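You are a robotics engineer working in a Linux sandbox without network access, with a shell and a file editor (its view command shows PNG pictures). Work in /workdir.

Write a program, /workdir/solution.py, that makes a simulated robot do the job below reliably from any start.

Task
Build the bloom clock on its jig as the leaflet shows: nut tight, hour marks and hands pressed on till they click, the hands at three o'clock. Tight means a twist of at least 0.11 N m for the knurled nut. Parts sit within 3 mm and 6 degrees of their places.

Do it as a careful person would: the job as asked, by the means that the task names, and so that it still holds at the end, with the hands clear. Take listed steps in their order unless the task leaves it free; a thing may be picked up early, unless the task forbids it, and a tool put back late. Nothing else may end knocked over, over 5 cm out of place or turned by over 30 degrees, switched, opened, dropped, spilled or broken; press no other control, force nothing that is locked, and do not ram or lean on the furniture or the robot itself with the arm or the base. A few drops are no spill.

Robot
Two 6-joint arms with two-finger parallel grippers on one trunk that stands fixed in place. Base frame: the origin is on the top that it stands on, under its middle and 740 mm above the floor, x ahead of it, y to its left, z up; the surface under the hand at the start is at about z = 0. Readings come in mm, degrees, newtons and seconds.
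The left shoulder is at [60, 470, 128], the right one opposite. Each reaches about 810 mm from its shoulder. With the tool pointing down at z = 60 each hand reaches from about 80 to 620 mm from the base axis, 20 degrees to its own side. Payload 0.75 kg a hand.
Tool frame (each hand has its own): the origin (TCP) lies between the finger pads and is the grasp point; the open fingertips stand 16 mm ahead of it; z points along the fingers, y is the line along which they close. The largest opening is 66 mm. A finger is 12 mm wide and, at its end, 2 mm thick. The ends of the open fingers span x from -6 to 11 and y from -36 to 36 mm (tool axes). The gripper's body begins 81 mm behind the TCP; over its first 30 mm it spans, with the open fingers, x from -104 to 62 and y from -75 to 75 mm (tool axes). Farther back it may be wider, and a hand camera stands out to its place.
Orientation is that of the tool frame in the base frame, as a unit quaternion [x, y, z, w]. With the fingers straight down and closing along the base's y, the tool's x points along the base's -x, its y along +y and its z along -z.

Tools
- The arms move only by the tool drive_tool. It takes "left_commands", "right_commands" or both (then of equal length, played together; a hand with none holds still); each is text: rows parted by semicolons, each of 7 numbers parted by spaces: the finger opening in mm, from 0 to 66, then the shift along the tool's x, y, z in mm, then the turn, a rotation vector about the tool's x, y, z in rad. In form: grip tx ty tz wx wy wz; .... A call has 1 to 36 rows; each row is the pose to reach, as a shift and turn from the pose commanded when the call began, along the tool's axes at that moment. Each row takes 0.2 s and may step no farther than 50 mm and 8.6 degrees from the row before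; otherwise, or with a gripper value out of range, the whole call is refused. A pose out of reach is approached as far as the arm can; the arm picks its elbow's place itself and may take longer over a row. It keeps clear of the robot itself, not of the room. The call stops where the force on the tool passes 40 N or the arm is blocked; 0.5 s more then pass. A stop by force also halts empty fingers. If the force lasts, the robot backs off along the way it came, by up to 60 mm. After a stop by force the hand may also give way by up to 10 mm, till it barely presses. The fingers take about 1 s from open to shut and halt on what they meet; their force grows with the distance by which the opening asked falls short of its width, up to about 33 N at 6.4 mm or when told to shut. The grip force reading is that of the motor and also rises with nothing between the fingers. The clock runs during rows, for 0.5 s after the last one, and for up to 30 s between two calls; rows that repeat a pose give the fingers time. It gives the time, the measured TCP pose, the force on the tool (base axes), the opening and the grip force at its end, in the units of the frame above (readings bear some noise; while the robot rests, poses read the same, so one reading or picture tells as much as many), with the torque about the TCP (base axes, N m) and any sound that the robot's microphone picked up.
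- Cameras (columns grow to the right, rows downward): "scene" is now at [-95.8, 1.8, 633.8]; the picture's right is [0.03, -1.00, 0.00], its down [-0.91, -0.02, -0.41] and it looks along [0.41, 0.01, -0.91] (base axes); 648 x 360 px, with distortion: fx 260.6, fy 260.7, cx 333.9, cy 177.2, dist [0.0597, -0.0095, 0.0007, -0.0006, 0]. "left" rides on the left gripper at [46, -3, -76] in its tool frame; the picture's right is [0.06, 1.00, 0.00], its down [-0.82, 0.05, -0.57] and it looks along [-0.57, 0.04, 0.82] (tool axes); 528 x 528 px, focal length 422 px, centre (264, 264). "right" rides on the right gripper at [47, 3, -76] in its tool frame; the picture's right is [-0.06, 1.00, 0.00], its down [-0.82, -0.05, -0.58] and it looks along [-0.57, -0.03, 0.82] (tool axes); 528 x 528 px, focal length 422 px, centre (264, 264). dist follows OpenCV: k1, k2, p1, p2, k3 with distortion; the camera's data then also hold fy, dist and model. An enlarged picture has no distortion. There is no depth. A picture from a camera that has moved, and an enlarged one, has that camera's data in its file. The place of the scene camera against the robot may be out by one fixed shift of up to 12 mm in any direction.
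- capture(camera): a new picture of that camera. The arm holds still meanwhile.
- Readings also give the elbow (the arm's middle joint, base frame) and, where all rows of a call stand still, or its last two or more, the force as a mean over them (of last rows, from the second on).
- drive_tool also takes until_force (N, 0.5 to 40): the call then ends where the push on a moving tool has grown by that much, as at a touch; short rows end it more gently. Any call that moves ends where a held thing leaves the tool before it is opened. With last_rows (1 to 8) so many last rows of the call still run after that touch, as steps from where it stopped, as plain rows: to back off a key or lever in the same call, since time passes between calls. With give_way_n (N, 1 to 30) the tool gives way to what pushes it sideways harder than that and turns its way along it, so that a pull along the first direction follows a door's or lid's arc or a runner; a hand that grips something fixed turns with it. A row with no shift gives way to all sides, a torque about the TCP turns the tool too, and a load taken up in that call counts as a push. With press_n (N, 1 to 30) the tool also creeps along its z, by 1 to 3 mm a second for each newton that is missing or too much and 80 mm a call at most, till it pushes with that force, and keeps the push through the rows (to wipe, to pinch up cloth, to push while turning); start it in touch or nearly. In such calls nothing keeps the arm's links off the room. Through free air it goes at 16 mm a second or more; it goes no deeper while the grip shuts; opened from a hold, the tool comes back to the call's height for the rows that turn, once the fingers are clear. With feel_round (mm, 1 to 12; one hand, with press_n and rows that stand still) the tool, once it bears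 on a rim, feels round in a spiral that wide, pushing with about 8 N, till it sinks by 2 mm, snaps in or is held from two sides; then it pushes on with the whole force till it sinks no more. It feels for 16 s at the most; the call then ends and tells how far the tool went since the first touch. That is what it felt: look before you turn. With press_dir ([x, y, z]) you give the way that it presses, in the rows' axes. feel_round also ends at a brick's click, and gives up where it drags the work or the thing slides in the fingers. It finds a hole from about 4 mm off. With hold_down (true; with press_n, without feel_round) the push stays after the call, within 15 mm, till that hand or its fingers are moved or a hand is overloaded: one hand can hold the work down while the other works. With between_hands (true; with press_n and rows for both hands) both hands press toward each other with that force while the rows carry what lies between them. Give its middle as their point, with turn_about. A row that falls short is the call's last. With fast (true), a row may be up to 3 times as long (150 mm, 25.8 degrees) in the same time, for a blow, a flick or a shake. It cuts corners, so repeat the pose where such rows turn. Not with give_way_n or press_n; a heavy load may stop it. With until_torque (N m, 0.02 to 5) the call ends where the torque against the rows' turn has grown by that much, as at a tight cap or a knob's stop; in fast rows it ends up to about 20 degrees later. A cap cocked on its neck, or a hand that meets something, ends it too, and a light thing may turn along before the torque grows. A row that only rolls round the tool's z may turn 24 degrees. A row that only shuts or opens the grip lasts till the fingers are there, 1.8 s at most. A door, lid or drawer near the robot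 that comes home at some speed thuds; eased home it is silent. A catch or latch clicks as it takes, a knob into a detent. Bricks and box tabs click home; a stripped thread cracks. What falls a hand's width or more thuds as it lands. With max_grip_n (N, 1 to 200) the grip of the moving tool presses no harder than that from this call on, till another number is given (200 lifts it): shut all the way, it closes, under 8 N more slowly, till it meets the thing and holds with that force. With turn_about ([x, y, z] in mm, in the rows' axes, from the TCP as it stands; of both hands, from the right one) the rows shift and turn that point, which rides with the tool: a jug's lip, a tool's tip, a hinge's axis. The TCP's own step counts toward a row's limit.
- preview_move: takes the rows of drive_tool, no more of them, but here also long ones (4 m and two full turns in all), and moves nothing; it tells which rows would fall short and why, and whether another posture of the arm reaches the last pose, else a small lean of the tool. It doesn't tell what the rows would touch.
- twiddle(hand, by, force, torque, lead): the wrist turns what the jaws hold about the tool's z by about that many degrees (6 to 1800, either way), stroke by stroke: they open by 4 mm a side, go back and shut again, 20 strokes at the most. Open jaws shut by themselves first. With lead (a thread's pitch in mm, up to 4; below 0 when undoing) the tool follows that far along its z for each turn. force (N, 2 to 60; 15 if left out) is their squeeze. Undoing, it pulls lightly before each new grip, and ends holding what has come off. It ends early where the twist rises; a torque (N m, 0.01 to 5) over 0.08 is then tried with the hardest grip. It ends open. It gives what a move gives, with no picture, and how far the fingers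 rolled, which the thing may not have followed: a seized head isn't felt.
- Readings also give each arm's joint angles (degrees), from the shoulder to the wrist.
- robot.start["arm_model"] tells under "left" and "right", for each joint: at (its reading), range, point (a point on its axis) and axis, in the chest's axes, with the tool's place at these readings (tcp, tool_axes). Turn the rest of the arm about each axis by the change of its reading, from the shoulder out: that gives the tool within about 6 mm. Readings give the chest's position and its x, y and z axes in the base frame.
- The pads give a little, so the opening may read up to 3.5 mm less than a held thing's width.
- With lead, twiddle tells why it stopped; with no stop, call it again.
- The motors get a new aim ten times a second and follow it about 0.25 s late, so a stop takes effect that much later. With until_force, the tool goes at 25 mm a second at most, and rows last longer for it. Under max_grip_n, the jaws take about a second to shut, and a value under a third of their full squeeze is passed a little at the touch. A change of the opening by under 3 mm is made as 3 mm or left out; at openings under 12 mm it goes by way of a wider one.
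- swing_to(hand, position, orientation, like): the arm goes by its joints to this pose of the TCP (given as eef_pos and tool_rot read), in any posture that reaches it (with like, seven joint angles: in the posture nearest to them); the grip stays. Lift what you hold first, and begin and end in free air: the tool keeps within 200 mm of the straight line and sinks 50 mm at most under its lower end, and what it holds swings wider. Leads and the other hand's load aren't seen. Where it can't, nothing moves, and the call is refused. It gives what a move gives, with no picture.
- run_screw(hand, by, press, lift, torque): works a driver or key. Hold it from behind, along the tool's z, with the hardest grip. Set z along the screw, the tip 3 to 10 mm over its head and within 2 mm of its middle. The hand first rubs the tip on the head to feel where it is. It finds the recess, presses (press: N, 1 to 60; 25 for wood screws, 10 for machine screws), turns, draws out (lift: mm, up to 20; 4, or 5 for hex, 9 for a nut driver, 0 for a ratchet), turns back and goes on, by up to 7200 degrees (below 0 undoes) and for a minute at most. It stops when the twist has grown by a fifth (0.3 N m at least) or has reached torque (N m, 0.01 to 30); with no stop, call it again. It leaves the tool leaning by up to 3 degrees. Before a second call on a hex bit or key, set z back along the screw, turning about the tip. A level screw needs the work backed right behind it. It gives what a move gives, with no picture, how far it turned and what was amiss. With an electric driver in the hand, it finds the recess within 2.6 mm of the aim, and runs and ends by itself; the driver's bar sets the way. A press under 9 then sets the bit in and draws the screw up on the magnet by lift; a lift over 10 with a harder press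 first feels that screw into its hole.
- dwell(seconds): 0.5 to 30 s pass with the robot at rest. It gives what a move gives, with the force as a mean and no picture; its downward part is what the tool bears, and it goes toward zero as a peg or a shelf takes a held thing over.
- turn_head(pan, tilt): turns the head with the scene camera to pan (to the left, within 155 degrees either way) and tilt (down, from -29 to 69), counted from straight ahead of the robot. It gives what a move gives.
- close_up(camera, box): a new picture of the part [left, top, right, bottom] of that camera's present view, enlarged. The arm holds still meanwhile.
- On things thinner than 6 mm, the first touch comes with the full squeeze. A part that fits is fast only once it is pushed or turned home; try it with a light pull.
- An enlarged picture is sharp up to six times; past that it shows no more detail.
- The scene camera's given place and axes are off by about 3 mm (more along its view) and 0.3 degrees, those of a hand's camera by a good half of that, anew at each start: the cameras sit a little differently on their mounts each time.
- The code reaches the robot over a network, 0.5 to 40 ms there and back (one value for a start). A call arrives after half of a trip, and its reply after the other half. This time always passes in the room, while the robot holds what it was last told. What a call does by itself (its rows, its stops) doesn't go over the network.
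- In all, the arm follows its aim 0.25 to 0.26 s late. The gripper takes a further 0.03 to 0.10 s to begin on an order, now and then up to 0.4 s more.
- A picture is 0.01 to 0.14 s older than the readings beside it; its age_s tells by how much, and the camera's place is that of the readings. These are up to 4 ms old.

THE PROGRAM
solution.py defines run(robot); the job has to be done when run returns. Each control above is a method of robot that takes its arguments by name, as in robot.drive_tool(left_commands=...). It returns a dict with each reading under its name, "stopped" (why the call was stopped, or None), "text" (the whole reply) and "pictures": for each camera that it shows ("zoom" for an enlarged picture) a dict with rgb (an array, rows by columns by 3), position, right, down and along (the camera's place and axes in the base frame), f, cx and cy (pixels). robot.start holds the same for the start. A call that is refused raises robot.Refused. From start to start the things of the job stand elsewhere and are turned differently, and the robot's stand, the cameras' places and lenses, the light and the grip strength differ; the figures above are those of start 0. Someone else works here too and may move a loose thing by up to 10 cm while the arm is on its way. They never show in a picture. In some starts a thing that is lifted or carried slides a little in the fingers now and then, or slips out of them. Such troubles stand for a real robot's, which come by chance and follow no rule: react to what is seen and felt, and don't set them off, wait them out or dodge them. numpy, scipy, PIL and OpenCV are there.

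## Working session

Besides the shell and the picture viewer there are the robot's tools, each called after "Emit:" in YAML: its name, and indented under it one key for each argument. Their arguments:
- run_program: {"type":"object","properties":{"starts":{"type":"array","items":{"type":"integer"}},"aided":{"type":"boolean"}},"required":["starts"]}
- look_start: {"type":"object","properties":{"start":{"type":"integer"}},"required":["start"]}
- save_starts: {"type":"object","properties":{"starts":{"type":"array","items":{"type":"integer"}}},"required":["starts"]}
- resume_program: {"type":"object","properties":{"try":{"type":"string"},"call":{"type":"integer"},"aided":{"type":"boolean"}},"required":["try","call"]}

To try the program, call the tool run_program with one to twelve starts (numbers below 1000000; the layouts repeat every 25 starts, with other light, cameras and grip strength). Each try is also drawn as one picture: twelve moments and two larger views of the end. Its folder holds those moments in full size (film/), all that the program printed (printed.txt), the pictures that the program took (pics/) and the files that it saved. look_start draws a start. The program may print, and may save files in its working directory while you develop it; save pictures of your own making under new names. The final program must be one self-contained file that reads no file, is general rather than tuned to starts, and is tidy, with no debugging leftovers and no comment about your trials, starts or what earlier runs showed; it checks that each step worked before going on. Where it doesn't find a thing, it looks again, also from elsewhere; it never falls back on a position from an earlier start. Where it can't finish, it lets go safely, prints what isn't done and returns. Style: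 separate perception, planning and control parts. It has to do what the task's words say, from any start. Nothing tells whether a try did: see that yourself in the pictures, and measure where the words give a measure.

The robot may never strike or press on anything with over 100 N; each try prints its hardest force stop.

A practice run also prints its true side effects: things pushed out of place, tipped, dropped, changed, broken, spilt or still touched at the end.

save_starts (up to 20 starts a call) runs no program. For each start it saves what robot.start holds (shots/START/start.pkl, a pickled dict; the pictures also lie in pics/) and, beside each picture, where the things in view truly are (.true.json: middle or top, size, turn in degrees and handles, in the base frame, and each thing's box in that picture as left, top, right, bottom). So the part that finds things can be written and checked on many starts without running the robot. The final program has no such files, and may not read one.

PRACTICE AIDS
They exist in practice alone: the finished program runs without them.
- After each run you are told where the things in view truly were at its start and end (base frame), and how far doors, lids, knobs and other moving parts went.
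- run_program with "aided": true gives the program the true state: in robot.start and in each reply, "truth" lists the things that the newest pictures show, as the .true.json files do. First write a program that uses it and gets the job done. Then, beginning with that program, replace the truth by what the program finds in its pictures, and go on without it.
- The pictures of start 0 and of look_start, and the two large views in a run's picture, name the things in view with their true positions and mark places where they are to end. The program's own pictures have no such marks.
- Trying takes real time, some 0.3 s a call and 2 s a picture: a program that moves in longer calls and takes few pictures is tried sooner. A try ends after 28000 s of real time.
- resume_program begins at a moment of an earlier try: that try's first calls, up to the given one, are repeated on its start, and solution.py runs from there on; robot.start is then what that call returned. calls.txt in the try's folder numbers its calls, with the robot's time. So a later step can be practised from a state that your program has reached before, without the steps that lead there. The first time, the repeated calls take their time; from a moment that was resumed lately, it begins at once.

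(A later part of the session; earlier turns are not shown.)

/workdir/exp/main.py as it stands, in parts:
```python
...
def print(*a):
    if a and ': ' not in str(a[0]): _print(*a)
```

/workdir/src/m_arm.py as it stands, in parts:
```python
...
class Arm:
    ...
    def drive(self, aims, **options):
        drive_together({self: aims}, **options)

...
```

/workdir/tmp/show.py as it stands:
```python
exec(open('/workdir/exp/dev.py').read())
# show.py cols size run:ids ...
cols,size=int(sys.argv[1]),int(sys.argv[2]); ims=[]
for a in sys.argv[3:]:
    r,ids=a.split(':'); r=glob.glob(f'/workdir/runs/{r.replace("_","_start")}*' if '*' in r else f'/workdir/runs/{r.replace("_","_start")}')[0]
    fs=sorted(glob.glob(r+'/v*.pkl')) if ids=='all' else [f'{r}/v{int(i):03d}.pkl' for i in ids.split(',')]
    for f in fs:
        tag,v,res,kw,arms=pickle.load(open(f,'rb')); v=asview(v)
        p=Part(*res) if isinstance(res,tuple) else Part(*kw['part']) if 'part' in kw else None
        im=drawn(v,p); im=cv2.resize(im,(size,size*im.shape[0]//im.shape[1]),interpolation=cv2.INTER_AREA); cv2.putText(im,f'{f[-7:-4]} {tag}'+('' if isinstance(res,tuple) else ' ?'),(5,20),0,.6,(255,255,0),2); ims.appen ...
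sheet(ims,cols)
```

```bash
cd /workdir; grep -n "" runs/047_start50/drive.txt | awk -F: '{split($2,a," "); if (a[1]>975 && a[1]<1000) print}' | cut -c1-200; cat src/q_hand.py
```

```text
415:975.3 r n=3 [273.38   9.89  88.73] q=[66.6 30.1 73.4 -2.4 66.6  8.9] F=[ 4.8 10.5  1.5] op=11.6 gf=26.1  
416:976.4 r n=3 [274.51  10.91  93.53] q=[66.6 29.7 73.3 -2.4 66.4  9.1] F=[ 1.5  3.3 -0.6] op=11.6 gf=26.3  
417:977.5 r n=3 [274.59   8.33  93.  ] q=[66.5 29.6 73.3 -2.6 67.   9.3] F=[0.7 1.2 0.7] op=11.6 gf=25.8  
418:978.6 r n=3 [275.1   10.3   93.49] q=[66.6 29.6 73.4 -2.7 66.3  9.2] F=[ 4.9 11.7  2.3] op=11.6 gf=25.8  
419:979.8 r n=3 [274.07  10.4   93.47] q=[66.7 29.6 73.3 -2.8 66.5  9.3] F=[-1.4 -2.1 -2.1] op=11.6 gf=26.1  
420:981.7 r n=7 [274.05   9.94  84.85] q=[66.7 30.5 73.4 -2.7 66.3  9.4] F=[-1.9 -4.8  3.7] op=11.6 gf=26.0  
421:984.0 r n=9 [274.13  10.26  82.63] q=[66.7 30.7 73.6 -2.9 66.   9.4] F=[-1.  -2.6  3.8] op=11.6 gf=25.7  
422:986.3 r n=9 [274.24  10.17  82.12] q=[66.7 30.7 73.6 -2.9 65.9  9.5] F=[-1.4 -5.   5.9] op=11.6 gf=25.7  ['heard: snap']
423:987.0 r n=1 [274.22  10.65  82.73] q=[66.8 30.7 73.5 -3.  65.9  9.5] F=[-0.7 -4.5 -2.1] op=11.6 gf=25.8  ['heard: pop']
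424:988.6 r n=2 [273.92  10.75  82.93] q=[66.8 30.7 73.5 -3.  66.   9.6] F=[-0.7  0.3  0. ] op=21.8 gf=0.1  
425:990.7 r n=8 [270.97   7.68 109.08] q=[67.  28.7 71.7 -2.8 69.8  9.4] F=[ 1.8  5.  -1. ] op=21.8 gf=0.0  
426:995.7 r n=17 [ 297.05 -376.67  300.82] q=[ 22.3 -18.1  94.1  -0.4 103.4  22.2] F=[4.5 2.7 4.7] op=21.8 gf=0.0  


# ======================================================================================
# Control: taking and placing parts with one hand
# ======================================================================================

class Hand:
    """Picks parts up and sets them down, measuring them with its own camera on the way."""

    def __init__(self, rig, side):
        self.rig, self.side, self.arm, self.bench = rig, side, rig.arms[side], rig.bench
        self.held = None

    @property
    def part(self):
        """The held part in the base frame."""
        return Part(self.held.kind, self.arm.tool @ self.held.frame)

    def hold(self, part):
        self.held = squared(Part(part.kind, inverse(self.arm.tool) @ part.frame))

    def height_over(self, seat):
        return self.part.frame[2, 3] - seat[2, 3]

    def travel(self, joints):
        self.rig.make_way(self.arm)
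        self.rig.travel(self.arm, joints, self.held)

    def close_view(self, point, radius):
        view = self.rig.cameras.close(self.side, point, radius)
        for body in bodies_of(self.held.kind) if self.held is not None else ():
            view.cover(apply(self.part.frame, body))
        return view

    def view_of(self, part, spare):
        centre = centre_of(part)
        return self.rig.cameras.close(self.side, centre, np.linalg.norm(corners_of(part) - centre, axis=1).max() + spare)

    def come_to(self, tool, opening):
        """Brings the hand to a pose; tells whether there is a way."""
        self.arm.grip = opening
        try:
            self.travel(posture(self.arm.base, tool))
        except NoWay:
            return False
        return True

    def look_at(self, point, distance, avoid=(), best_pitch=0):
        """Brings the camera to where it sees a point; tells whether there is such a place."""
        looks = (tool for _, tool in plan_looks(self.bench.solids(), self.arm.base, point, distance, 50, avoid, best_pitch))
        return any(self.come_to(tool, 50.0) for tool in islice(filter(self.arm.reaches, looks), 3))

    def examine(self, part):
        """How a loose part lies, as seen from near by; None if it is not made out."""
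        sights, views, found = [], [], None
        while found is None and len(views) < 2 and self.look_at(centre_of(part), 185, sights):
            sights.append(self.arm.tool[:3, :3] @ SIGHT)
            views.append(self.view_of(part, 12))
            found = measure_loose(views, part)
            trace("examine", views[-1], found, part=part)
        return found

    def pick(self, part, grasps):
        """Takes a part by the first of some grasps that can be had, and lifts it clear; tells whether there was one."""
        arm = self.arm
        grasps = islice((grasp for _, grasp in grasps if arm.reaches(part.frame @ grasp.tool)), 3)
        grasp = next((grasp for grasp in grasps if self.come_to(backed(part.frame @ grasp.tool, HOVER), grasp.opening)), None)
        if grasp is None:
            return False
        view = self.view_of(part, 6)
        seen = measure_part(view, [part], 4, 0.0 if abs(part.frame[2, 2]) > 0.97 else 2.0)
        trace("hover", view, seen, part=part, lean=angle_between(arm.tool[:3, 2], -UP), pitch=angle_between(grasp.tool[:3, 2], -UP))
        self.bench.replace(part, None)
        if seen is None:
            raise Trouble(f"the {part.kind} is no longer where it was")
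        tool = seen.frame @ grasp.tool
        arm.slide(backed(tool, 3))
        arm.settle(FINGERTIPS, apply(tool, FINGERTIPS), 0.45, (-0.7, 0.7), tool[:3, 2])
        self.hold(seen)
        arm.set_grip(0, GRIPS[part.kind].squeeze)
        trace("gripped", None, None, opening=arm.opening, off=apply(inverse(tool) @ arm.tool, FINGERTIPS) - FINGERTIPS)
        arm.slide(shifted(arm.tool, HOVER * UP))
        return True

    def measure_held(self):
        """Finds out how the part lies between the fingers; tells whether that is about as was thought."""
        part = self.part
        if not -4.5 < self.arm.opening - width_of(self.held) < 2:
            raise Trouble(f"the {part.kind} is not between the fingers")
        view = self.view_of(part, 8)
        seen = measure_in_fingers(view, part, self.arm.tool[:3, 1])
        trace("held", view, seen, part=part)
        if seen is None:
            raise Trouble(f"the {part.kind} has slipped")
        self.hold(seen)
        change = inverse(part.frame) @ self.part.frame
        return np.linalg.norm(change[:3, 3]) < 2 and turn_size(change) < 4

    def seat_among(self, seats):
        """The best of some seats for the part as it is held, if it can be brought to any."""
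        return plan_seating(self.bench.solids(), self.arm.base, self.held, seats, 0.8)[1]

    def hover(self, seats):
        """Carries the part to over the best of some seats, and tells which that is."""
        seat = self.seat_among(seats)
        if seat is None:
            raise Trouble(f"the {self.held.kind} can't be brought to its place as it is held")
        self.travel(posture(self.arm.base, hover_over(seat @ inverse(self.held.frame), GATES[self.held.kind][0][0] + 14)))
        return seat

    def set_down(self, seats):
        """Lays the part on the table."""
        seat = self.hover(seats)
        with suppress(Trouble):
            self.measure_held()
        self.arm.slide(shifted(seat @ inverse(self.held.frame), 4 * UP))
        self.arm.sink(max(self.height_over(seat), 0))
        part = self.let_go()
        self.bench.loose.append(resting(part.kind, middle_of(part), 0, part.frame[:3, :3]))

    def lower(self, seat):
        """Threads the part into or onto what takes it, and lets it down as far as it goes without force."""
        arm, kind = self.arm, self.held.kind
        # What the camera judges least well is how far away a thing is, so further tries aim beyond and short.
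        for beyond in (0.0, 0.6, -0.6):
            goal = shifted(seat, beyond * unit(arm.tool[:3, :3] @ SIGHT * [1, 1, 0]))
            for height, within in GATES[kind]:
                if self.height_over(seat) > height or height == GATES[kind][-1][0]:
                    arm.slide(shifted(goal @ inverse(self.held.frame), (height + 3) * UP))
                    arm.settle(self.held.frame[:3, 3], goal[:3, 3] + height * UP, within, (0.6, 6))
            if self.ease_in(seat):
                return
            arm.slide(shifted(arm.tool, 4 * UP))
            if not self.measure_held():
                break
        raise Trouble(f"the {kind} does not go into its place")

    def ease_in(self, seat):
        """Lets the part down by short steps, and shakes it where it sticks; tells whether it has gone in."""
        kind, shakes = self.held.kind, [0.9, 0.5]
        gate, rest, clicks = GATES[kind][-1][0], LOOSE_HEIGHT[kind], self.rig.link.clicks
        for _ in range(10):
            before = self.height_over(seat)
            step = before - max(min(before, gate) - 5, rest - 1.5)
            self.arm.sink(step)
            trace("sunk", None, None, off=self.part.frame[:3, 3] - seat[:3, 3])
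            if kind in PRESSED and self.rig.link.clicks > clicks:
                return True
            if flat_distance(self.part.frame[:3, 3], seat[:3, 3]) > 2.2:
                return False
            if self.height_over(seat) < rest + 1.3:
                return True
            if self.height_over(seat) > before - step + 2.2:
                if not shakes:
                    break
                self.arm.shake(shakes.pop())
        return kind in PRESSED and self.height_over(seat) < gate - 2.4

    def press(self, point, clicks, forces):
        """Presses down with a point of the tool frame, no harder than it takes to hear one more click than so many."""
        for force in forces:
            if self.rig.link.clicks == clicks:
                self.arm.push(point, force, 2.0)

    def tap(self, part, clicks):
        """Presses with the fingertips on the top of a part that is not held."""
        arm, top = self.arm, apply(part.frame, height_of(part.kind) * UP)
        arm.grip = 7.0 if part.kind in BORE else 2.0
        tool = plan_tap(self.bench.solids(self.bench.fitted[-1:]), arm.base, top, arm.grip)
        self.travel(posture(arm.base, shifted(tool, HOVER * UP)))
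        arm.slide(shifted(tool, 4 * UP))
        arm.settle(FINGER_CORNER, top, 0.5, (0.6, 8))
        arm.sink(apply(arm.tool, FINGER_CORNER)[2] - top[2] + 1)
        trace("tap", None, None, off=apply(arm.tool, FINGER_CORNER) - top, opening=arm.opening)
        self.press(FINGER_CORNER, clicks, (15, 22, 28))
        arm.slide(shifted(arm.tool, HOVER * UP))

    def see_seated(self, part):
        """A part that should be in its seat, as it is seen from near by; None if it is not there."""
        sights, seen = [], None
        while seen is None and len(sights) < 3 and self.look_at(middle_of(part), 170, sights):
            sights.append(self.arm.tool[:3, :3] @ SIGHT)
            view = self.view_of(part, 8)
            seen = measure_seated(view, part)
            trace("seated", view, seen, part=part)
        return seen

    def let_go(self):
        """Opens the fingers and draws back; gives the part as it was left."""
        part, width, self.held = self.part, width_of(self.held), None
        self.arm.relax()
        self.arm.set_grip(min(max(self.arm.opening, width) + RELEASE, WIDE_OPEN))
        self.draw_back()
        return part

    def stand_over(self, nut, roll):
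        """Brings the open fingers, straight down, to over the nut."""
        arm, point = self.arm, nut.frame[:3, 3]
        joints = posture(arm.base, pose(point + (HOVER + FINGERTIP_Z) * UP, tool_turn(heading(point - arm.base[:3, 3]))))
        arm.grip = GRIPS["nut"].width + RELEASE
        self.travel(joints if joints is None else np.r_[joints[:5], roll])

    def draw_back(self):
        self.arm.slide(backed(self.arm.tool, HOVER))

    def grip_nut(self, nut, roll):
        """Takes hold of the nut on its thread, with the wrist at a roll; gives the nut as it is seen."""
        arm = self.arm
        arm.roll_to(roll)
        view = self.view_of(nut, 6)
        seen = measure_part(view, [nut], 4, 1.0, held=True)
        trace("nut", view, seen, part=nut)
        if seen is None:
            raise Trouble("the nut is not to be seen on its thread")
        tips = seen.frame[:3, 3] + 3.5 * UP
        if np.linalg.norm(apply(arm.tool, FINGERTIP_Z * UP) - tips) > 5:
            arm.slide(pose(tips + (FINGERTIP_Z + 2) * UP, arm.tool[:3, :3]))
        arm.settle(FINGERTIP_Z * UP, tips, 0.5, (-0.8, 0.8), UP)
        arm.set_grip(0)
        return seen

    def turn_nut(self, nut, seat):
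        """Gives the nut one stroke, and the final twist if it comes down on the face; gives it and whether it is tight."""
        arm, tight = self.arm, False
        nut = self.grip_nut(nut, -150)
        begun = arm.joints[5]
        arm.drive([arm.bearing_down(1.5)])
        try:
            arm.roll_to(150, until_torque=0.07)
        except Stopped:
            height = nut.frame[2, 3] - seat[2, 3] - (arm.joints[5] - begun) / 360 * THREAD_PITCH
            trace("met", None, None, h=height)
            if height < 1.2:
                arm.drive([arm.bearing_down(1.0)])
                tight = arm.twist(NUT_TWIST) > 0.85 * NUT_TWIST
            else:
                arm.roll_to(max(arm.aim[5] - 120, -165))
        return self.release_nut(nut, arm.joints[5] - begun), tight

    def undo_nut(self, nut):
        """Undoes the nut by half a turn, and gives it as it then sits."""
        nut = self.grip_nut(nut, 90)
        self.arm.roll_to(-90)
        return self.release_nut(nut, -180)

    def release_nut(self, nut, turned):
        self.arm.relax()
        self.arm.set_grip(GRIPS["nut"].width + RELEASE)
        return Part("nut", shifted(nut.frame, -turned / 360 * THREAD_PITCH * UP))

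    def recover(self):
        """Gets clear after a mishap, and finds out whether anything is still between the fingers."""
        arm = self.arm
        if self.held is None and arm.grip == 0:
            arm.set_grip(min(arm.opening + RELEASE + 3, WIDE_OPEN))
        if arm.tool[2, 3] < 150:
            arm.follow([raised(arm.base, arm.joints, arm.tool[2, 3] + 45)], 10)
        if self.held is not None and arm.opening < 2:
            self.held = None
            arm.set_grip(30)
```

```bash
cd /workdir; cat src/s_job.py src/t_run.py
```

```text
# ======================================================================================
# The job
# ======================================================================================

class Supply:
    """Finds the loose parts and gets them into the right hand."""

    def __init__(self, rig, hands):
        self.rig, self.bench, self.hands, self.hand = rig, rig.bench, hands, hands[0]

    @property
    def eye(self):
        return self.rig.cameras.present("scene").eye

    def examined(self, part):
        """A loose part as it is known from a close look; None if nothing is made out there."""
        if self.bench.is_examined(part):
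            return part
        hand = self.hand if flat_distance(part.frame[:3, 3], self.hand.arm.base[:3, 3]) < 660 else self.hands[1]
        found = hand.examine(part)
        self.bench.replace(part, found)
        return found

    def surveyed(self, kind):
        """What the scene camera takes for parts of a kind; what seems to be of another size comes last."""
        self.rig.survey()
        return sorted((part for part in self.bench.loose if family(part.kind) == family(kind)), key=lambda part: part.kind != kind)

    def searched(self, kind):
        """What the hands' cameras, going over the bench, take for further parts of a kind."""
        for y, x in product((-200, -380, -20, 160, -520), (150, 330, 480)):
            hand = self.hands[y > 100]
            if hand.look_at(np.array([x, y, 70.0]), 240, best_pitch=30):
                view = overhead([self.rig.cameras.whole(hand.side)], BENCH_LOW, BENCH_HIGH, 1.5)
                found = [part for part in find_parts(view, self.bench) if family(part.kind) == family(kind)]
                trace("search", None, None, at=[x, y], n=len(found))
                yield from (part for part in found if flat_distance(part.frame[:3, 3], view.eye) < view.eye[2]
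                            and not any(same_part(part, known) for known in self.bench.loose))

    def relay(self, part, seats):
        """Lays a part that can't go straight to a seat where it can; tells whether that was possible."""
        stops = plan_stopovers(self.bench, self.eye, self.hand.arm.base, part.kind, seats, [part])
        for hand in self.hands:
            if hand.pick(part, plan_grasps(self.bench.solids([part]), hand.arm.base, part, stops, final=False)):
                hand.measure_held()
                hand.set_down(stops)
                return True
        return False

    def move_aside(self, part):
        """Takes a part in any way and lays it on a free spot, as upright as may be; tells whether that was possible."""
        for hand in self.hands:
            if hand.pick(part, plan_rough_grasps(self.bench.solids([part]), hand.arm.base, part)):
                trace("aside", None, None, p=part.frame[:3, 3], axis=part.frame[:3, 2])
                self.put_away(hand)
                return True
        return False

    def make_room(self, part):
        """Moves an awkward part aside, or else one of its neighbours; tells whether that was possible."""
        near = sorted(self.bench.loose, key=lambda other: flat_distance(middle_of(other), middle_of(part)))
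        near = (self.examined(other) for other in near if flat_distance(middle_of(other), middle_of(part)) < 75)
        return any(other is not None and self.move_aside(other) for other in near)

    def take(self, kind, seats):
        """Picks a part up, or else lays one more handily."""
        for look in (self.surveyed, self.searched):
            awkward = []
            for part in map(self.examined, look(kind)):
                if part is not None and part.kind == kind:
                    if self.hand.pick(part, plan_grasps(self.bench.solids([part]), self.hand.arm.base, part, seats)):
                        self.hand.measure_held()
                        return
                    awkward.append(part)
                    trace("awkward", None, None, p=part.frame[:3, 3], axis=part.frame[:3, 2])
                    if look == self.searched:
                        break
            if any(self.relay(part, seats) for part in awkward) or any(self.make_room(part) for part in awkward):
                return
        raise Trouble(f"no {kind} can be taken")

    def bring(self, kind, seats):
        """Gets a part into the hand and over one of some seats, and tells which."""
        hand = self.hand
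        for _ in range(8):
            if hand.held is None:
                self.take(kind, seats)
            if hand.held is not None and hand.held.kind == kind and hand.seat_among(seats) is not None:
                seat = hand.hover(seats)
                if hand.measure_held():
                    return seat
            elif hand.held is not None:
                self.put_away(hand)
        raise Trouble(f"the {kind} can't be brought to its place")

    def put_away(self, hand):
        """Lays a held part on a free spot: so that it stays, or else tipped as far upright as may be."""
        things = self.bench.things()
        seats = [(0, part.frame) for part in ways_to_rest(hand.held.kind, things, self.eye)]
        if hand.seat_among(seats) is None:
            seats = [(upset(part), part.frame) for part in ways_to_tip(hand.held, things, self.eye)]
        hand.set_down(seats)

    def empty_hands(self):
        for hand in self.hands:
            if hand.held is not None:
                self.put_away(hand)

    def recover(self):
        for hand in self.hands:
            hand.recover()
            if hand.held is not None:
                try:
                    hand.measure_held()
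                except Trouble:
                    self.put_away(hand)
            if hand.held is not None and hand is not self.hand:
                self.put_away(hand)


class Job:
    """The steps of the leaflet. Each can be begun anew after a mishap."""

    def __init__(self, robot):
        self.rig = Rig(robot)
        self.bench, self.cameras = self.rig.bench, self.rig.cameras
        self.hand, self.pair = Hand(self.rig, "right"), Pair(self.rig)
        self.supply = Supply(self.rig, [self.hand, Hand(self.rig, "left")])
        self.movement = None
        self.tight = False
        self.clicks = None  # how many had been heard before a part was set in that is not home yet

    def steps(self):
        marks = [(f"{size} {number + 1}", partial(self.fit_mark, size))
                 for size in ("large mark", "small mark") for number in range(HOUR_SIZE.count(size))]
        return [("finding the kit", self.find_kit), ("movement", self.fit_movement),
                ("washer", self.fit_washer), ("face", self.fit_face), ("nut", self.fit_nut),
                ("screwing the nut down", partial(self.screw_nut, 1.4)), ("tightening the nut", self.tighten_nut),
                ("measuring the face", self.measure_face), *marks, ("hour hand", partial(self.fit_hand, "hour hand", 3)),
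                ("minute hand", partial(self.fit_hand, "minute hand", 12)), ("looking the clock over", self.look_over)]

    def recover(self):
        self.pair.recover()
        self.supply.recover()

    def find_kit(self):
        """Surveys the bench, and measures the jig closely."""
        bench = self.bench
        self.rig.set_up()
        if not self.hand.look_at(apply(bench.jig, 52 * UP), 200):
            raise Trouble("there is no place from which to look at the jig")
        view = self.hand.close_view(apply(bench.jig, 30 * UP), 110)
        jig, share, _ = fit_outline([view], jig_outline, bench.jig, (2, 2, 0.5, 0, 0, 1), (3, 1.5, 0.8, 0.4))
        trace("jig", view, jig, d=jig[:3, 3] - bench.jig[:3, 3], share=share)
        if share < 0.5:
            raise Trouble("the jig is not where it was seen")
        bench.jig = jig

    def bring_to_shaft(self, kind, turn):
        """Lets a part down over the movement's shaft; gives its seat."""
        seat = self.supply.bring(kind, [(0, pose(apply(self.movement, SEAT_HEIGHT[kind] * UP), turn))])
        self.movement = locate_shaft(self.hand.close_view(apply(self.movement, 38 * UP), 20), self.movement, SEAT_HEIGHT[kind])
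        seat = pose(apply(self.movement, SEAT_HEIGHT[kind] * UP), seat[:3, :3])
        self.hand.lower(seat)
        return seat

    def leave(self, seat, within):
        """Lets go of a part that is not pressed on, and makes sure that it lies in its seat."""
        part = Part(self.hand.let_go().kind, seat)
        view = self.hand.view_of(part, 6)
        seen = measure_part(view, [part], 4)
        trace("left", view, seen, part=part)
        if seen is None or flat_distance(seen.frame[:3, 3], seat[:3, 3]) > within:
            raise Trouble(f"the {part.kind} does not lie in its place")
        self.bench.fitted.append(seen)

    def fit_movement(self):
        seat = self.supply.bring("movement", [(0, pose([*self.bench.jig[:2, 3], NEST_FLOOR], self.bench.jig[:3, :3]))])
        self.hand.lower(seat)
        self.leave(seat, 2.5)
        self.movement = self.bench.fitted[-1].frame

    def fit_washer(self):
        self.leave(self.bring_to_shaft("washer", np.eye(3)), 2.5)

    def fit_face(self):
        pair, bench = self.pair, self.bench
        self.rig.survey()
        self.rig.find_face()
        shaft = locate_shaft(self.cameras.close("scene", apply(self.movement, 35 * UP), 30), self.movement, FACE_HEIGHT - NEST_FLOOR)
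        seat = pose([*shaft[:2, 3], FACE_HEIGHT], bench.jig[:3, :3])
        pair.take(seat)
        pair.lift(FACE_HEIGHT + 60)
        pair.bring_to(shifted(seat, 60 * UP), 5, 20)
        pair.bring_to(shifted(seat, 32 * UP), 0.8)
        pair.bring_to(shifted(seat, 17.5 * UP), 0.5, 4)
        pair.carry(shifted(seat, -1.5 * UP), 3)
        pair.let_go()
        pair.look()
        bench.face = pair.face
        if np.linalg.norm(pair.face[:3, 3] - seat[:3, 3]) > 2.5 or turn_size(inverse(seat) @ pair.face) > 3.5:
            raise Trouble("the face does not lie in its place")
        bench.face = pose([*pair.face[:2, 3], FACE_HEIGHT], rot_z(heading(pair.face[:3, 0])))

    def fit_nut(self):
        self.leave(shifted(self.bring_to_shaft("nut", np.eye(3)), LOOSE_HEIGHT["nut"] * UP), 3.0)

    def screw_nut(self, gap=-np.inf):
        """Screws the nut down till it is tight, or till no more than a gap is left under it."""
        hand, fitted, seat = self.hand, self.bench.fitted, self.movement @ pose(SEAT_HEIGHT["nut"] * UP)
        hand.stand_over(fitted[-1], -150)
        for _ in range(14):
            fitted[-1], self.tight = hand.turn_nut(fitted[-1], seat)
            if self.tight or fitted[-1].frame[2, 3] < seat[2, 3] + gap:
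                hand.draw_back()
                return
        raise Trouble("the nut does not come down")

    def square_face(self):
        """Turns the face square on its shaft, with the nut eased if it is tight."""
        hand, pair, bench = self.hand, self.pair, self.bench
        if self.tight:
            hand.stand_over(bench.fitted[-1], 90)
            bench.fitted[-1], self.tight = hand.undo_nut(bench.fitted[-1]), False
            hand.draw_back()
            self.rig.find_face()
        seat = pose(bench.face[:3, 3], bench.jig[:3, :3])
        pair.take(seat, deepest=-1.0)
        pair.bring_to(seat, 1.0)
        pair.let_go()

    def tighten_nut(self):
        """Tightens the nut on the face, which has to be square before and after."""
        for _ in range(8):
            self.rig.find_face()
            trace("square", None, None, yaw=heading(self.bench.face[:3, 0]) - heading(self.bench.jig[:3, 0]))
            if angle_between(self.bench.face[:3, 0], self.bench.jig[:3, 0]) > (3.0 if self.tight else 2.0):
                self.square_face()
            elif self.tight:
                return
            else:
                self.screw_nut()
        raise Trouble("the face can't be fixed square")

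    def measure_face(self):
        """Measures the face anew now that it is fixed, and the arm against it."""
        self.rig.make_way()
        self.rig.calibrate_scene([FACE_HEIGHT])
        self.rig.calibrate(self.hand.arm, 5)
        trace("face", None, None, p=self.bench.face[:3, 3], yaw=heading(self.bench.face[:3, 0]), m=self.movement[:3, 3])
        self.movement = pose([*self.bench.face[:2, 3], NEST_FLOOR], self.movement[:3, :3])

    def set_in(self, seat, clicks):
        """Presses the held part into its seat, as hard as the grip allows, and lets go of it."""
        hand = self.hand
        try:
            hand.press(hand.held.frame[:3, 3], clicks, (10, 15, 20))
        except Stopped:
            if hand.height_over(seat) > 3:
                raise
        trace("pushed", None, None, off=hand.part.frame[:3, 3] - seat[:3, 3], clicks=self.rig.link.clicks - clicks)
        self.bench.fitted.append(Part(hand.held.kind, seat))
        self.clicks = clicks
        hand.let_go()

    def press_home(self):
        """Presses from above on the part that was set in last, if it has not clicked yet."""
        part = self.bench.fitted[-1]
        if self.rig.link.clicks == self.clicks:
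            seen = self.hand.see_seated(part)
            if seen is None:
                self.bench.fitted.pop()
                self.clicks = None
                raise Trouble(f"the {part.kind} has not stayed in its place")
            self.hand.tap(seen, self.clicks)
        if self.rig.link.clicks == self.clicks:
            raise Trouble(f"the {part.kind} does not click")
        self.clicks = None

    def fit_mark(self, size):
        if self.clicks is None:
            face = self.bench.face
            holes = {hour: face @ pose(HOUR_HOLES[hour] - MARK_PIN * UP) for hour in range(12) if HOUR_SIZE[hour] == size}
            free = [hole for hole in holes.values() if not any(same_part(Part(size, hole), part) for part in self.bench.fitted)]
            seat = self.supply.bring(size, [(0, hole) for hole in free])
            hour = min(holes, key=lambda hour: flat_distance(holes[hour][:3, 3], seat[:3, 3]))
            hole = locate_hole(self.hand.close_view(apply(face, HOUR_HOLES[hour]), 14), face, hour)
            trace("hole", None, None, hour=hour, d=hole - apply(face, HOUR_HOLES[hour]), pitch=angle_between(self.hand.held.frame[:3, 2], -UP))
            seat, clicks = pose(hole - MARK_PIN * UP, seat[:3, :3]), self.rig.link.clicks
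            self.hand.lower(seat)
            self.set_in(seat, clicks)
        self.press_home()

    def fit_hand(self, kind, hour):
        hand = self.hand
        if self.clicks is None:
            twelve = heading(self.bench.face[:3, 0] + self.bench.jig[:3, 0])
            clicks, seat = self.rig.link.clicks, self.bring_to_shaft(kind, rot_z(twelve - 30 * hour))
            if self.rig.link.clicks == clicks:
                hand.measure_held()
                if abs(wrap(heading(hand.part.frame[:3, 0]) - heading(seat[:3, 0]))) > 2.0:
                    raise Trouble(f"the {kind} has turned in the fingers")
            self.set_in(seat, clicks)
        self.press_home()

    def look_over(self):
        """Takes both arms clear, and makes sure that each mark and each hand is to be seen in its place."""
        self.rig.make_way()
        view = self.cameras.close("scene", self.bench.face[:3, 3], 105)
        for part in (part for part in self.bench.fitted if part.kind in PRESSED):
            seen = measure_seated(view, part)
            trace("over", view if part is self.bench.fitted[-1] else None, seen, part=part)
            seen = seen or self.hand.see_seated(part)
            if seen is None or part.kind in BLADE_LENGTH and angle_between(seen.frame[:3, 0], part.frame[:3, 0]) > 5:
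                raise Trouble(f"a {part.kind} is not to be seen in its place")
        self.rig.make_way()


TRIES = 8


def worked(name, action):
    """Does something, and tells whether it went through; prints what went wrong."""
    try:
        action()
    except (Trouble, ArithmeticError, LookupError, RuntimeError, TypeError, ValueError, cv2.error) as trouble:
        print(f"{name}: {trouble}")
        trace("TROUBLE", None, None, why=why(trouble))
        return False
    return True


def carried_out(job, name, step):
    """Tries a step till it is done, getting clear after each mishap; tells whether it is done."""
    for _ in range(TRIES):
        if worked(name, step):
            checkpoint(name)
            return True
        any(worked("getting clear", job.recover) for _ in range(3))
    return False


def run(robot):
    job = Job(robot)
    steps = job.steps()
    while steps and carried_out(job, *steps[0]):
        steps.pop(0)
    if steps:
        worked("letting go", job.supply.empty_hands)
        worked("parking", job.rig.make_way)
        print("Not done:", ", ".join(name for name, _ in steps))
    else:
        print("The clock is built.")
```

```bash
cd /workdir; cat src/m_arm.py; grep -l pop runs/04*/drive.txt
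```

```text
# ======================================================================================
# Control: one arm
# ======================================================================================

class Link:
    """Passes calls on to the robot, and counts the clicks that it hears."""

    def __init__(self, robot):
        self.robot, self.start, self.clicks = robot, robot.start, 0

    def call(self, name, **arguments):
        try:
            reply = getattr(self.robot, name)(**arguments)
        except self.robot.Refused as refusal:
            raise Trouble(f"the robot refused a call: {refusal}") from None
        self.clicks += any("heard" in line and ("snap" in line or "click" in line) for line in reply["text"].splitlines())
        return reply


class Arm:
    """Drives one arm in true coordinates, allowing for its joints' offsets, sag, friction and softness."""

    STIFFNESS = np.array([2.9, 4.6, 6.0, 0.95, 2.15, 0.25])  # N m for each degree that a joint trails its aim
    SAG = np.array([0, 1.67, 0.81, 4.25, 1.17, 0])  # degrees for each metre of lever
    FRICTION = np.array([0.13, 0.41, 0.39, 0.15, 0.21, 0.14])  # degrees that a moving joint trails by
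    LOAD_FRICTION = np.array([0, 0.84, 0, 0, 0, 0])  # and so many more for each metre of lever

    def __init__(self, link, side):
        self.link, self.side = link, side
        self.stated_base = self.base = pose(SHOULDER[side])
        self.offsets = np.zeros(6)
        self.take(link.start)
        self.aim = self.read.copy()
        self.grip = WIDE_OPEN
        self.sticking = np.zeros((2, 6))  # degrees by which each joint has turned out to stick beyond that, either way

    def take(self, reply):
        self.reply = reply
        self.stated = pose(reply[self.side + "_eef_pos"], Rotation.from_quat(reply[self.side + "_tool_rot"]).as_matrix())
        self.read = joints_for(self.stated_base, self.stated)
        self.opening = reply[self.side + "_opening"]

    @property
    def joints(self):
        return self.read + self.offsets

    @property
    def tool(self):
        return tool_pose(self.base, self.joints)

    def aim_for(self, joints, sense=0):
        """The aim that holds true joint angles, or that just brings each joint there in a sense (-1, 0 or 1)."""
        lever = levers(self.base, joints)
        return joints - self.offsets - self.SAG * lever + sense * (self.FRICTION + self.LOAD_FRICTION * np.abs(lever))

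    def bias_for(self, joints, point, force):
        """What has to be added to the aim, in a posture, for a point of the tool frame to push with a force."""
        return joint_torques(self.base, joints, apply(tool_pose(self.base, joints), point), force) / self.STIFFNESS

    def rates(self, point):
        """How a point that rides with the hand moves for a degree of each joint, one row for each."""
        points, axes = joint_axes(self.base, self.joints)
        return np.radians(np.cross(axes, point - points))

    def rows(self, aims):
        back, rows = inverse(tool_pose(self.stated_base, self.aim)), []
        for aim in aims:
            step = back @ tool_pose(self.stated_base, aim)
            rows.append(" ".join(f"{value:.6f}" for value in (self.grip, *step[:3, 3], *np.radians(turn_vector(step[:3, :3])))))
        return "; ".join(rows)

    def reaches(self, tool):
        """Whether the robot lets the hand come to a pose, with a little to spare; it may not, near the arm's own base."""
        if flat_distance(tool[:3, 3], self.base[:3, 3]) > 260:
            return True
        joints = joints_for(self.base, shifted(tool, 3 * unit((self.base - tool)[:3, 3] * [1, 1, 0]) - 2 * UP))
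        aims = [*np.linspace(self.aim, self.aim_for(raised(self.base, joints, 200)), 6), self.aim_for(joints)]
        return f" {len(aims)} (row" not in self.link.call("preview_move", **{self.side + "_commands": self.rows(aims)})["text"]

    def drive(self, aims, **options):
        drive_together({self: aims}, **options)

    def rest(self):
        """Makes the place where the arm is its aim, whatever it was told before."""
        self.aim = self.aim_for(self.joints)
        goal = tool_pose(self.stated_base, self.aim)
        self.take(self.link.call("swing_to", hand=self.side, position=goal[:3, 3].tolist(),
                                 orientation=Rotation.from_matrix(goal[:3, :3]).as_quat().tolist(),
                                 like=np.insert(self.aim * JOINT_SENSE[self.side], 2, 0).tolist()))

    def aims_through(self, postures, start=None):
        """Aims that bring the arm through postures, one for each row, and leave it at ease in the last."""
        steps = np.diff([self.joints if start is None else start, *postures], axis=0)
        aims = [self.aim_for(joints, np.clip(step / 0.01, -1, 1)) for joints, step in zip(postures, steps)]
        return aims + aims[-1:] + [self.aim_for(postures[-1])]

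    def follow(self, way, stride=42.0):
        """Goes by its joints through some postures, starting and stopping gently at each."""
        postures = []
        for start, end in zip([self.joints, *way], way):
            length, turn = leg_size(self.base, start, end)
            postures += [start + share * (end - start) for share in gentle_shares(max(length / stride, turn / 7.0))]
        self.drive(self.aims_through(postures))

    def slide(self, goal, stride=8.0):
        """Takes the tool straight to a pose."""
        self.drive(self.aims_through(plan_slide(self.base, self.tool, goal, stride)))

    def jog(self, change, point):
        """Turns some joints by a little and keeps the others still; learns from where a point of the tool frame gets to."""
        before, sense = apply(self.tool, point), np.sign(change)
        goal, turned = self.joints + change, np.flatnonzero(change)
        entries = (sense[turned] > 0).astype(int), turned
        urge = np.zeros(6)
        urge[turned] = sense[turned] * self.sticking[entries]
        self.drive([self.aim_for(goal, sense) + urge] * 2 + [self.aim_for(goal) + urge / 2])
        rates = self.rates(before)[turned]
        lacking = change[turned] - np.linalg.lstsq(rates.T, apply(self.tool, point) - before, rcond=None)[0]
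        self.sticking[entries] = np.clip(self.sticking[entries] + 0.6 * sense[turned] * lacking, -0.1, 0.35)

    def settle(self, point, target, within, short, way=None):
        """Brings a point of the tool frame onto a line through a target, and between two distances short of it.

        Unless another way is given, the line is that along which the shoulder alone moves the point.
        """
        middle, slack = np.mean(short), np.ptp(short) / 2
        for attempt in range(18):
            here = apply(self.tool, point)
            rates = self.rates(here)
            line = unit(rates[1] if way is None else way)
            along = (target - here) @ line - middle
            aside = target - here - (along + middle) * line
            ease = 1 + max(0, attempt - 5) / 10
            along *= abs(along) > slack * ease
            if np.linalg.norm(aside) < within * ease and not along:
                return
            if attempt == 8:
                self.rest()
                continue
            change = np.array([0, along / (rates[1] @ line), 0, 0, 0, 0])
            rates -= np.outer(rates @ line, line)
            self.jog(change + fewest_joints(rates, aside - change @ rates, 0.7 * within), point)
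        raise Trouble("an arm does not come to rest where it should")

    def sink(self, depth):
        """Lowers the hand by the shoulder alone; it bears on what it meets with about 1 N for each mm that is left."""
        aims = [self.bearing_down(share * depth) for share in gentle_shares(depth / 3)]
        self.drive(aims + aims[-1:])

    def shake(self, radius):
        """Takes the hand twice round a small level circle while it bears down lightly."""
        fine = np.array([1, 0, 0, 1, 1, 0])
        turns = circle(radius, 0, 8)[:, :2] @ np.linalg.pinv(self.rates(self.tool[:3, 3])[:, :2] * fine[:, None])
        urge = self.FRICTION * np.clip((turns - np.roll(turns, 1, 0)) / 0.01, -1, 1)
        self.drive(list(self.bearing_down(1.5) + turns + urge) * 2 + [self.bearing_down(1.5)])

    def bearing_down(self, depth):
        """The aim at which the hand follows by so many mm if what it bears on gives way."""
        shoulder = np.eye(6)[1]
        return self.aim_for(self.joints - depth / self.rates(self.tool[:3, 3])[1, 2] * shoulder, shoulder)

    def relax(self):
        self.drive([self.aim_for(self.joints)])

    def push(self, point, force, depth):
        """Pushes down with a point of the tool frame, ever harder up to a force, and eases off."""
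        base, bias = self.bearing_down(depth), self.bias_for(self.joints, point, -force * UP)
        self.drive([base + share * bias for share in (0.2, 0.4, 0.6, 0.8, 1, 1, 1, 0.5, 0)])
        trace("push", None, None, force=force, F=self.reply[self.side + "_wrist_force"], p=apply(self.tool, point))

    def roll_to(self, angle, **options):
        """Rolls the hand about its own axis, to an angle of the last joint."""
        count = int(abs(angle - self.aim[5]) / (12 if options else 22)) + 1
        self.drive([np.r_[self.aim[:5], value] for value in np.linspace(self.aim[5], angle, count + 1)[1:]], **options)

    def twist(self, torque):
        """Rolls on by small steps till the hand twists this hard; gives the hardest twist that it felt."""
        felt = 0.0
        for _ in range(40):
            self.drive([self.aim + max(torque - felt, 0.08) / self.STIFFNESS[5] * np.eye(6)[5]] * 3)
            felt = max(felt, -np.dot(self.reply[self.side + "_ft_torque"], self.tool[:3, 2]))
            trace("twist", None, None, q=self.joints[5], tq=self.reply[self.side + "_ft_torque"])
            if felt >= torque:
                break
        return felt

    def set_grip(self, opening, squeeze=200):
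        self.grip = opening
        self.drive([self.aim] * 2, max_grip_n=squeeze)


def short_steps(aims):
    """The same aims for each arm, with more between them wherever a row would be too long."""
    lines = {arm: np.array([arm.aim, *rows]) for arm, rows in aims.items()}
    sizes = []
    for arm, line in lines.items():
        tools = [tool_pose(arm.stated_base, aim) for aim in line]
        steps = [inverse(before) @ after for before, after in zip(tools, tools[1:])]
        turns = np.where(np.abs(np.diff(line[:, :5], axis=0)).max(1) < 1e-9, 23.0, 8.2)
        sizes.append([max(np.linalg.norm(step[:3, 3]) / 48, turn_size(step) / most) for step, most in zip(steps, turns)])
    counts = np.max(sizes, 0).astype(int) + 1
    return {arm: [aim for before, after, count in zip(line, line[1:], counts) for aim in np.linspace(before, after, count + 1)[1:]]
            for arm, line in lines.items()}


def drive_together(aims, **options):
    """Sends joint aims, one for each row, to one arm or to both."""
    aims = short_steps(aims)
    link, count = next((arm.link, len(rows)) for arm, rows in aims.items())
    for first in range(0, count, 36):
        parts = {arm: rows[first:first + 36] for arm, rows in aims.items()}
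        reply = link.call("drive_tool", **{arm.side + "_commands": arm.rows(rows) for arm, rows in parts.items()}, **options)
        for arm, rows in parts.items():
            arm.take(reply)
            arm.aim = np.array(rows[-1])
        if reply["stopped"] or "out of reach" in reply["text"]:
            for arm in aims:
                arm.rest()
        if reply["stopped"]:
            raise Stopped(f"an arm was stopped: {reply['stopped']}")
runs/047_start50/drive.txt
```

```bash
cd /workdir; cat > tmp/rel.py <<'E'
import glob,re,numpy as np
out=[]
for f in sorted(glob.glob('runs/04[367]_start*/drive.txt')):
    L=open(f).read().splitlines()
    def P(l):
        m=re.match(r'([\d.]+) (\w+) n=(\d+) \[(.*?)\] q=\[(.*?)\] F=\[(.*?)\] op=([\d.]+)',l)
        return None if not m else (float(m[1]),int(m[3]),np.array(m[4].split(),float),np.array(m[6].split(),float),float(m[7]))
    for i,l in enumerate(L):
        if 'snap' in l:
            a,b,c=P(l),P(L[i+1]),P(L[i+2])
            if a and b and c and b[1]==1: out.append((f[5:17],a[0],*(b[2]-a[2]),a[3][2],b[3][2],*(c[2]-b[2])))
A=np.array([o[2:] for o in out]); print(len(A)); np.set_printoptions(precision=2,suppress=True)
print(np.percentile(A,[0,1,10,50,90,99,100],axis=0))
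for o in sorted(out,key=lambda o:-o[4])[:10]: print(o[0],o[1],np.array(o[2:]))
E
python3 tmp/rel.py; grep -c " tap " runs/04[367]_start*/trace.txt | grep -v ":0"; cat runs/04*/drive.txt | grep -o "heard: [a-z, ]*" | sort | uniq -c
```

```text
429
[[-0.49 -0.9  -0.19 -3.3  -8.3  -1.4  -1.51 -1.9 ]
 [-0.3  -0.41 -0.11 -2.26 -6.9  -0.69 -0.87 -1.14]
 [-0.11 -0.14 -0.08 -0.1  -4.2  -0.29 -0.31 -0.12]
 [ 0.    0.    0.09  3.1  -1.3   0.    0.    0.1 ]
 [ 0.1   0.1   0.21  6.8   2.32  0.41  0.31  0.22]
 [ 0.3   0.37  0.66  8.67  4.72  1.02  0.83  0.71]
 [ 0.49  0.5   1.6  10.4   7.3   2.06  0.9   1.63]]
047_start78/ 1153.9 [ 0.31  0.27  1.6   0.3  -6.9   0.1   0.1   0.41]
047_start62/ 699.7 [-0.1   0.09  1.31  5.5  -3.    0.19  0.3   0.1 ]
047_start80/ 1114.4 [ 0.   -0.29  1.28  2.1  -2.2   0.5   0.11  0.02]
043_start13/ 859.8 [ 0.    0.1   0.8   0.9  -4.9   0.7  -0.2   0.41]
047_start59/ 689.6 [-0.2  -0.09  0.68  0.3  -5.4   0.2   0.1  -0.08]
047_start50/ 986.3 [-0.02  0.48  0.61  5.9  -2.1  -0.3   0.1   0.2 ]
043_start10/ 1108.9 [-0.08  0.01  0.51  2.4  -3.5   0.53  0.71  1.63]
046_start26/ 1172.2 [-0.1  -0.1   0.5  -0.1  -3.9   0.2   0.81  0.01]
046_start44/ 1026.0 [-0.09 -0.01  0.5   0.5  -5.1   0.1   0.1   0.39]
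047_start62/ 646.0 [-0.11 -0.01  0.5   0.1  -5.2   0.   -0.3   0.2 ]
runs/046_start28/trace.txt:1
runs/046_start29/trace.txt:1
runs/046_start39/trace.txt:2
runs/047_start80/trace.txt:1
      1 heard: pop
    512 heard: snap
```

```bash
cd /workdir; python3 tmp/show.py 4 400 047_52:189,190,193,194; sed -n 185,200p runs/047_start52/trace.txt | cut -c1-220; head -30 runs/047_start80/trace.txt | cut -c1-220
```

```text
171 t=839 sunk off=[-0.14  0.11  1.14]
172 t=841 push force=10.0 F=[-4.8 -8.4  3.5] p=[248.32 -97.65  59.55]
173 t=841 pushed off=[-0.21 -0.17 -0.47] clicks=1.0
== checkpoint small mark 2 call 638 t=846.4
174 t=850 survey n=[6. 0. 0. 0. 1. 1. 0.] board=[ 356.65 -285.45    0.42]
175 t=854 examine small mark [ 296.61 -295.82    6.5 ] tilt 90.1 [(1.0, 'sm', 90), (0.0, 'sm', 88), (0.0, 'sm', 44), (1.0, 'sm', 90), ('free', 1.0, 1.0, (-0.5))] d=[ 8.99 -1.15  6.5 ] [-126.51    1.86  126.36]
176 t=859 hover small mark [ 296.88 -296.1     6.5 ] tilt 91.4 [(0.94, 'sm', 91)] d=[ 0.26 -0.28  0.  ] [-0.02  1.31 -0.  ] lean=30.2 pitch=60.0
177 t=862 settle ok=1.0 secs=1.1 miss=[-0.12  0.42 -0.04]
178 t=863 gripped opening=11.5 off=[ 0.28  0.42 -0.34]
179 t=865 held small mark [ 294.59 -295.74   32.91] tilt 89.8 [0.98, 0.98, 0.98] d=[-0.4  -0.33 -0.24] [0.06 1.38 0.  ]
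180 t=872 held small mark [ 336.01 -113.33   77.72] tilt 1.4 [0.0, 1.0, 1.0] d=[-1.62  2.02 -1.56] [1.15 0.07 0.  ]
181 t=874 held small mark [ 337.79 -115.54   79.25] tilt 0.3 [0.95, 0.95, 0.95] d=[ 0.34 -0.32  0.96] [0.02 0.38 0.  ]
182 t=874 hole hour=2.0 d=[-0.08 -0.3  -0.01] pitch=57.71
183 t=882 settle ok=1.0 secs=5.6 miss=[-0.3  -0.01 -1.6 ]
184 t=883 sunk off=[-0.63 -0.12  0.98]
185 t=886 push force=10.0 F=[-5.5 -3.2  4.3] p=[ 348.48 -126.87   60.88]
  0 t=118 jig d=[-0.02 -0.04 -0.29] share=0.92
== checkpoint finding the kit call 84 t=119.4
  1 t=123 survey n=[8. 4. 1. 1. 1. 1. 1.] board=[ 355.63 -284.01   -0.21]
  2 t=129 examine NONE movement [ 210.71 -221.98   -0.  ] [(0.0, 'mo', 0), (0.0, 'mo', 0), (0.0, 'mo', 0), (0.0, 'mo', 0), ('free', 0.0, 0.0, (0.0))]
  3 t=134 examine NONE movement [ 210.71 -221.98   -0.  ] [((0.0), 'mo', 31), ((0.0), 'mo', 29), ((0.0), 'mo', 27), ((0.0), 'mo', 33), ((0.0), 'mo', 31), ((0.0), 'mo', 33), ((0.0), 'mo', 32), ((0.0), 'mo', 31), ((0.0), '
  4 t=149 search at=[ 150. -200.] n=0.0
  5 t=152 search at=[ 330. -200.] n=0.0
  6 t=156 search at=[ 480. -200.] n=0.0
  7 t=162 search at=[ 150. -380.] n=0.0
  8 t=165 search at=[ 330. -380.] n=0.0
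  9 t=170 search at=[ 480. -380.] n=0.0
 10 t=176 search at=[150. -20.] n=0.0
 11 t=186 search at=[330. -20.] n=0.0
 12 t=192 search at=[480. -20.] n=0.0
 13 t=199 search at=[150. 160.] n=0.0
 14 t=203 search at=[330. 160.] n=0.0
 15 t=213 search at=[480. 160.] n=0.0
 16 t=222 search at=[ 150. -520.] n=0.0
 17 t=227 search at=[ 330. -520.] n=0.0
 18 t=230 search at=[ 480. -520.] n=0.0
 19 t=230 TROUBLE why=no movement can be taken
 20 t=235 survey n=[8. 4. 1. 1. 1. 1. 1.] board=[ 355.8  -284.     -0.14]
 21 t=243 examine movement [ 119.16 -196.69    0.  ] tilt 0.0 [(0.97, 'mo', 0), (0.97, 'mo', 0), (0.97, 'mo', 0), (0.96, 'mo', 0), ('free', 0.97, 0.97, (0.1))] d=[-3.46  0.51  0.  ] [0.   0.   2.45]
 22 t=247 hover movement [ 119.18 -196.9     0.  ] tilt 0.0 [(0.89, 'mo', 0)] d=[ 0.02 -0.2   0.  ] [0.   0.   0.04] lean=0.29 pitch=0.0
 23 t=258 settle ok=1.0 secs=9.0 miss=[ 0.4  -0.41  0.29]
 24 t=259 gripped opening=6.4 off=[-0.51  0.26  0.28]
 25 t=261 held movement [ 119.07 -197.05   27.42] tilt 0.1 [0.95, 0.95, 0.95] d=[-0.21 -0.23  0.22] [-0.12  0.08 -0.17]
 26 t=266 held movement [322.06 -49.59  56.78] tilt 0.5 [0.0, 0.88, 0.88] d=[ 0.11 -0.05 -4.71] [ 0.3  -0.21 -0.89]
 27 t=268 held movement [321.88 -49.89  62.09] tilt 0.2 [0.89, 0.89, 0.89] d=[-0.03 -0.01  0.03] [-0.08  0.02 -0.01]
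 28 t=281 settle ok=1.0 secs=10.9 miss=[-0.49 -0.72 -3.02]
```

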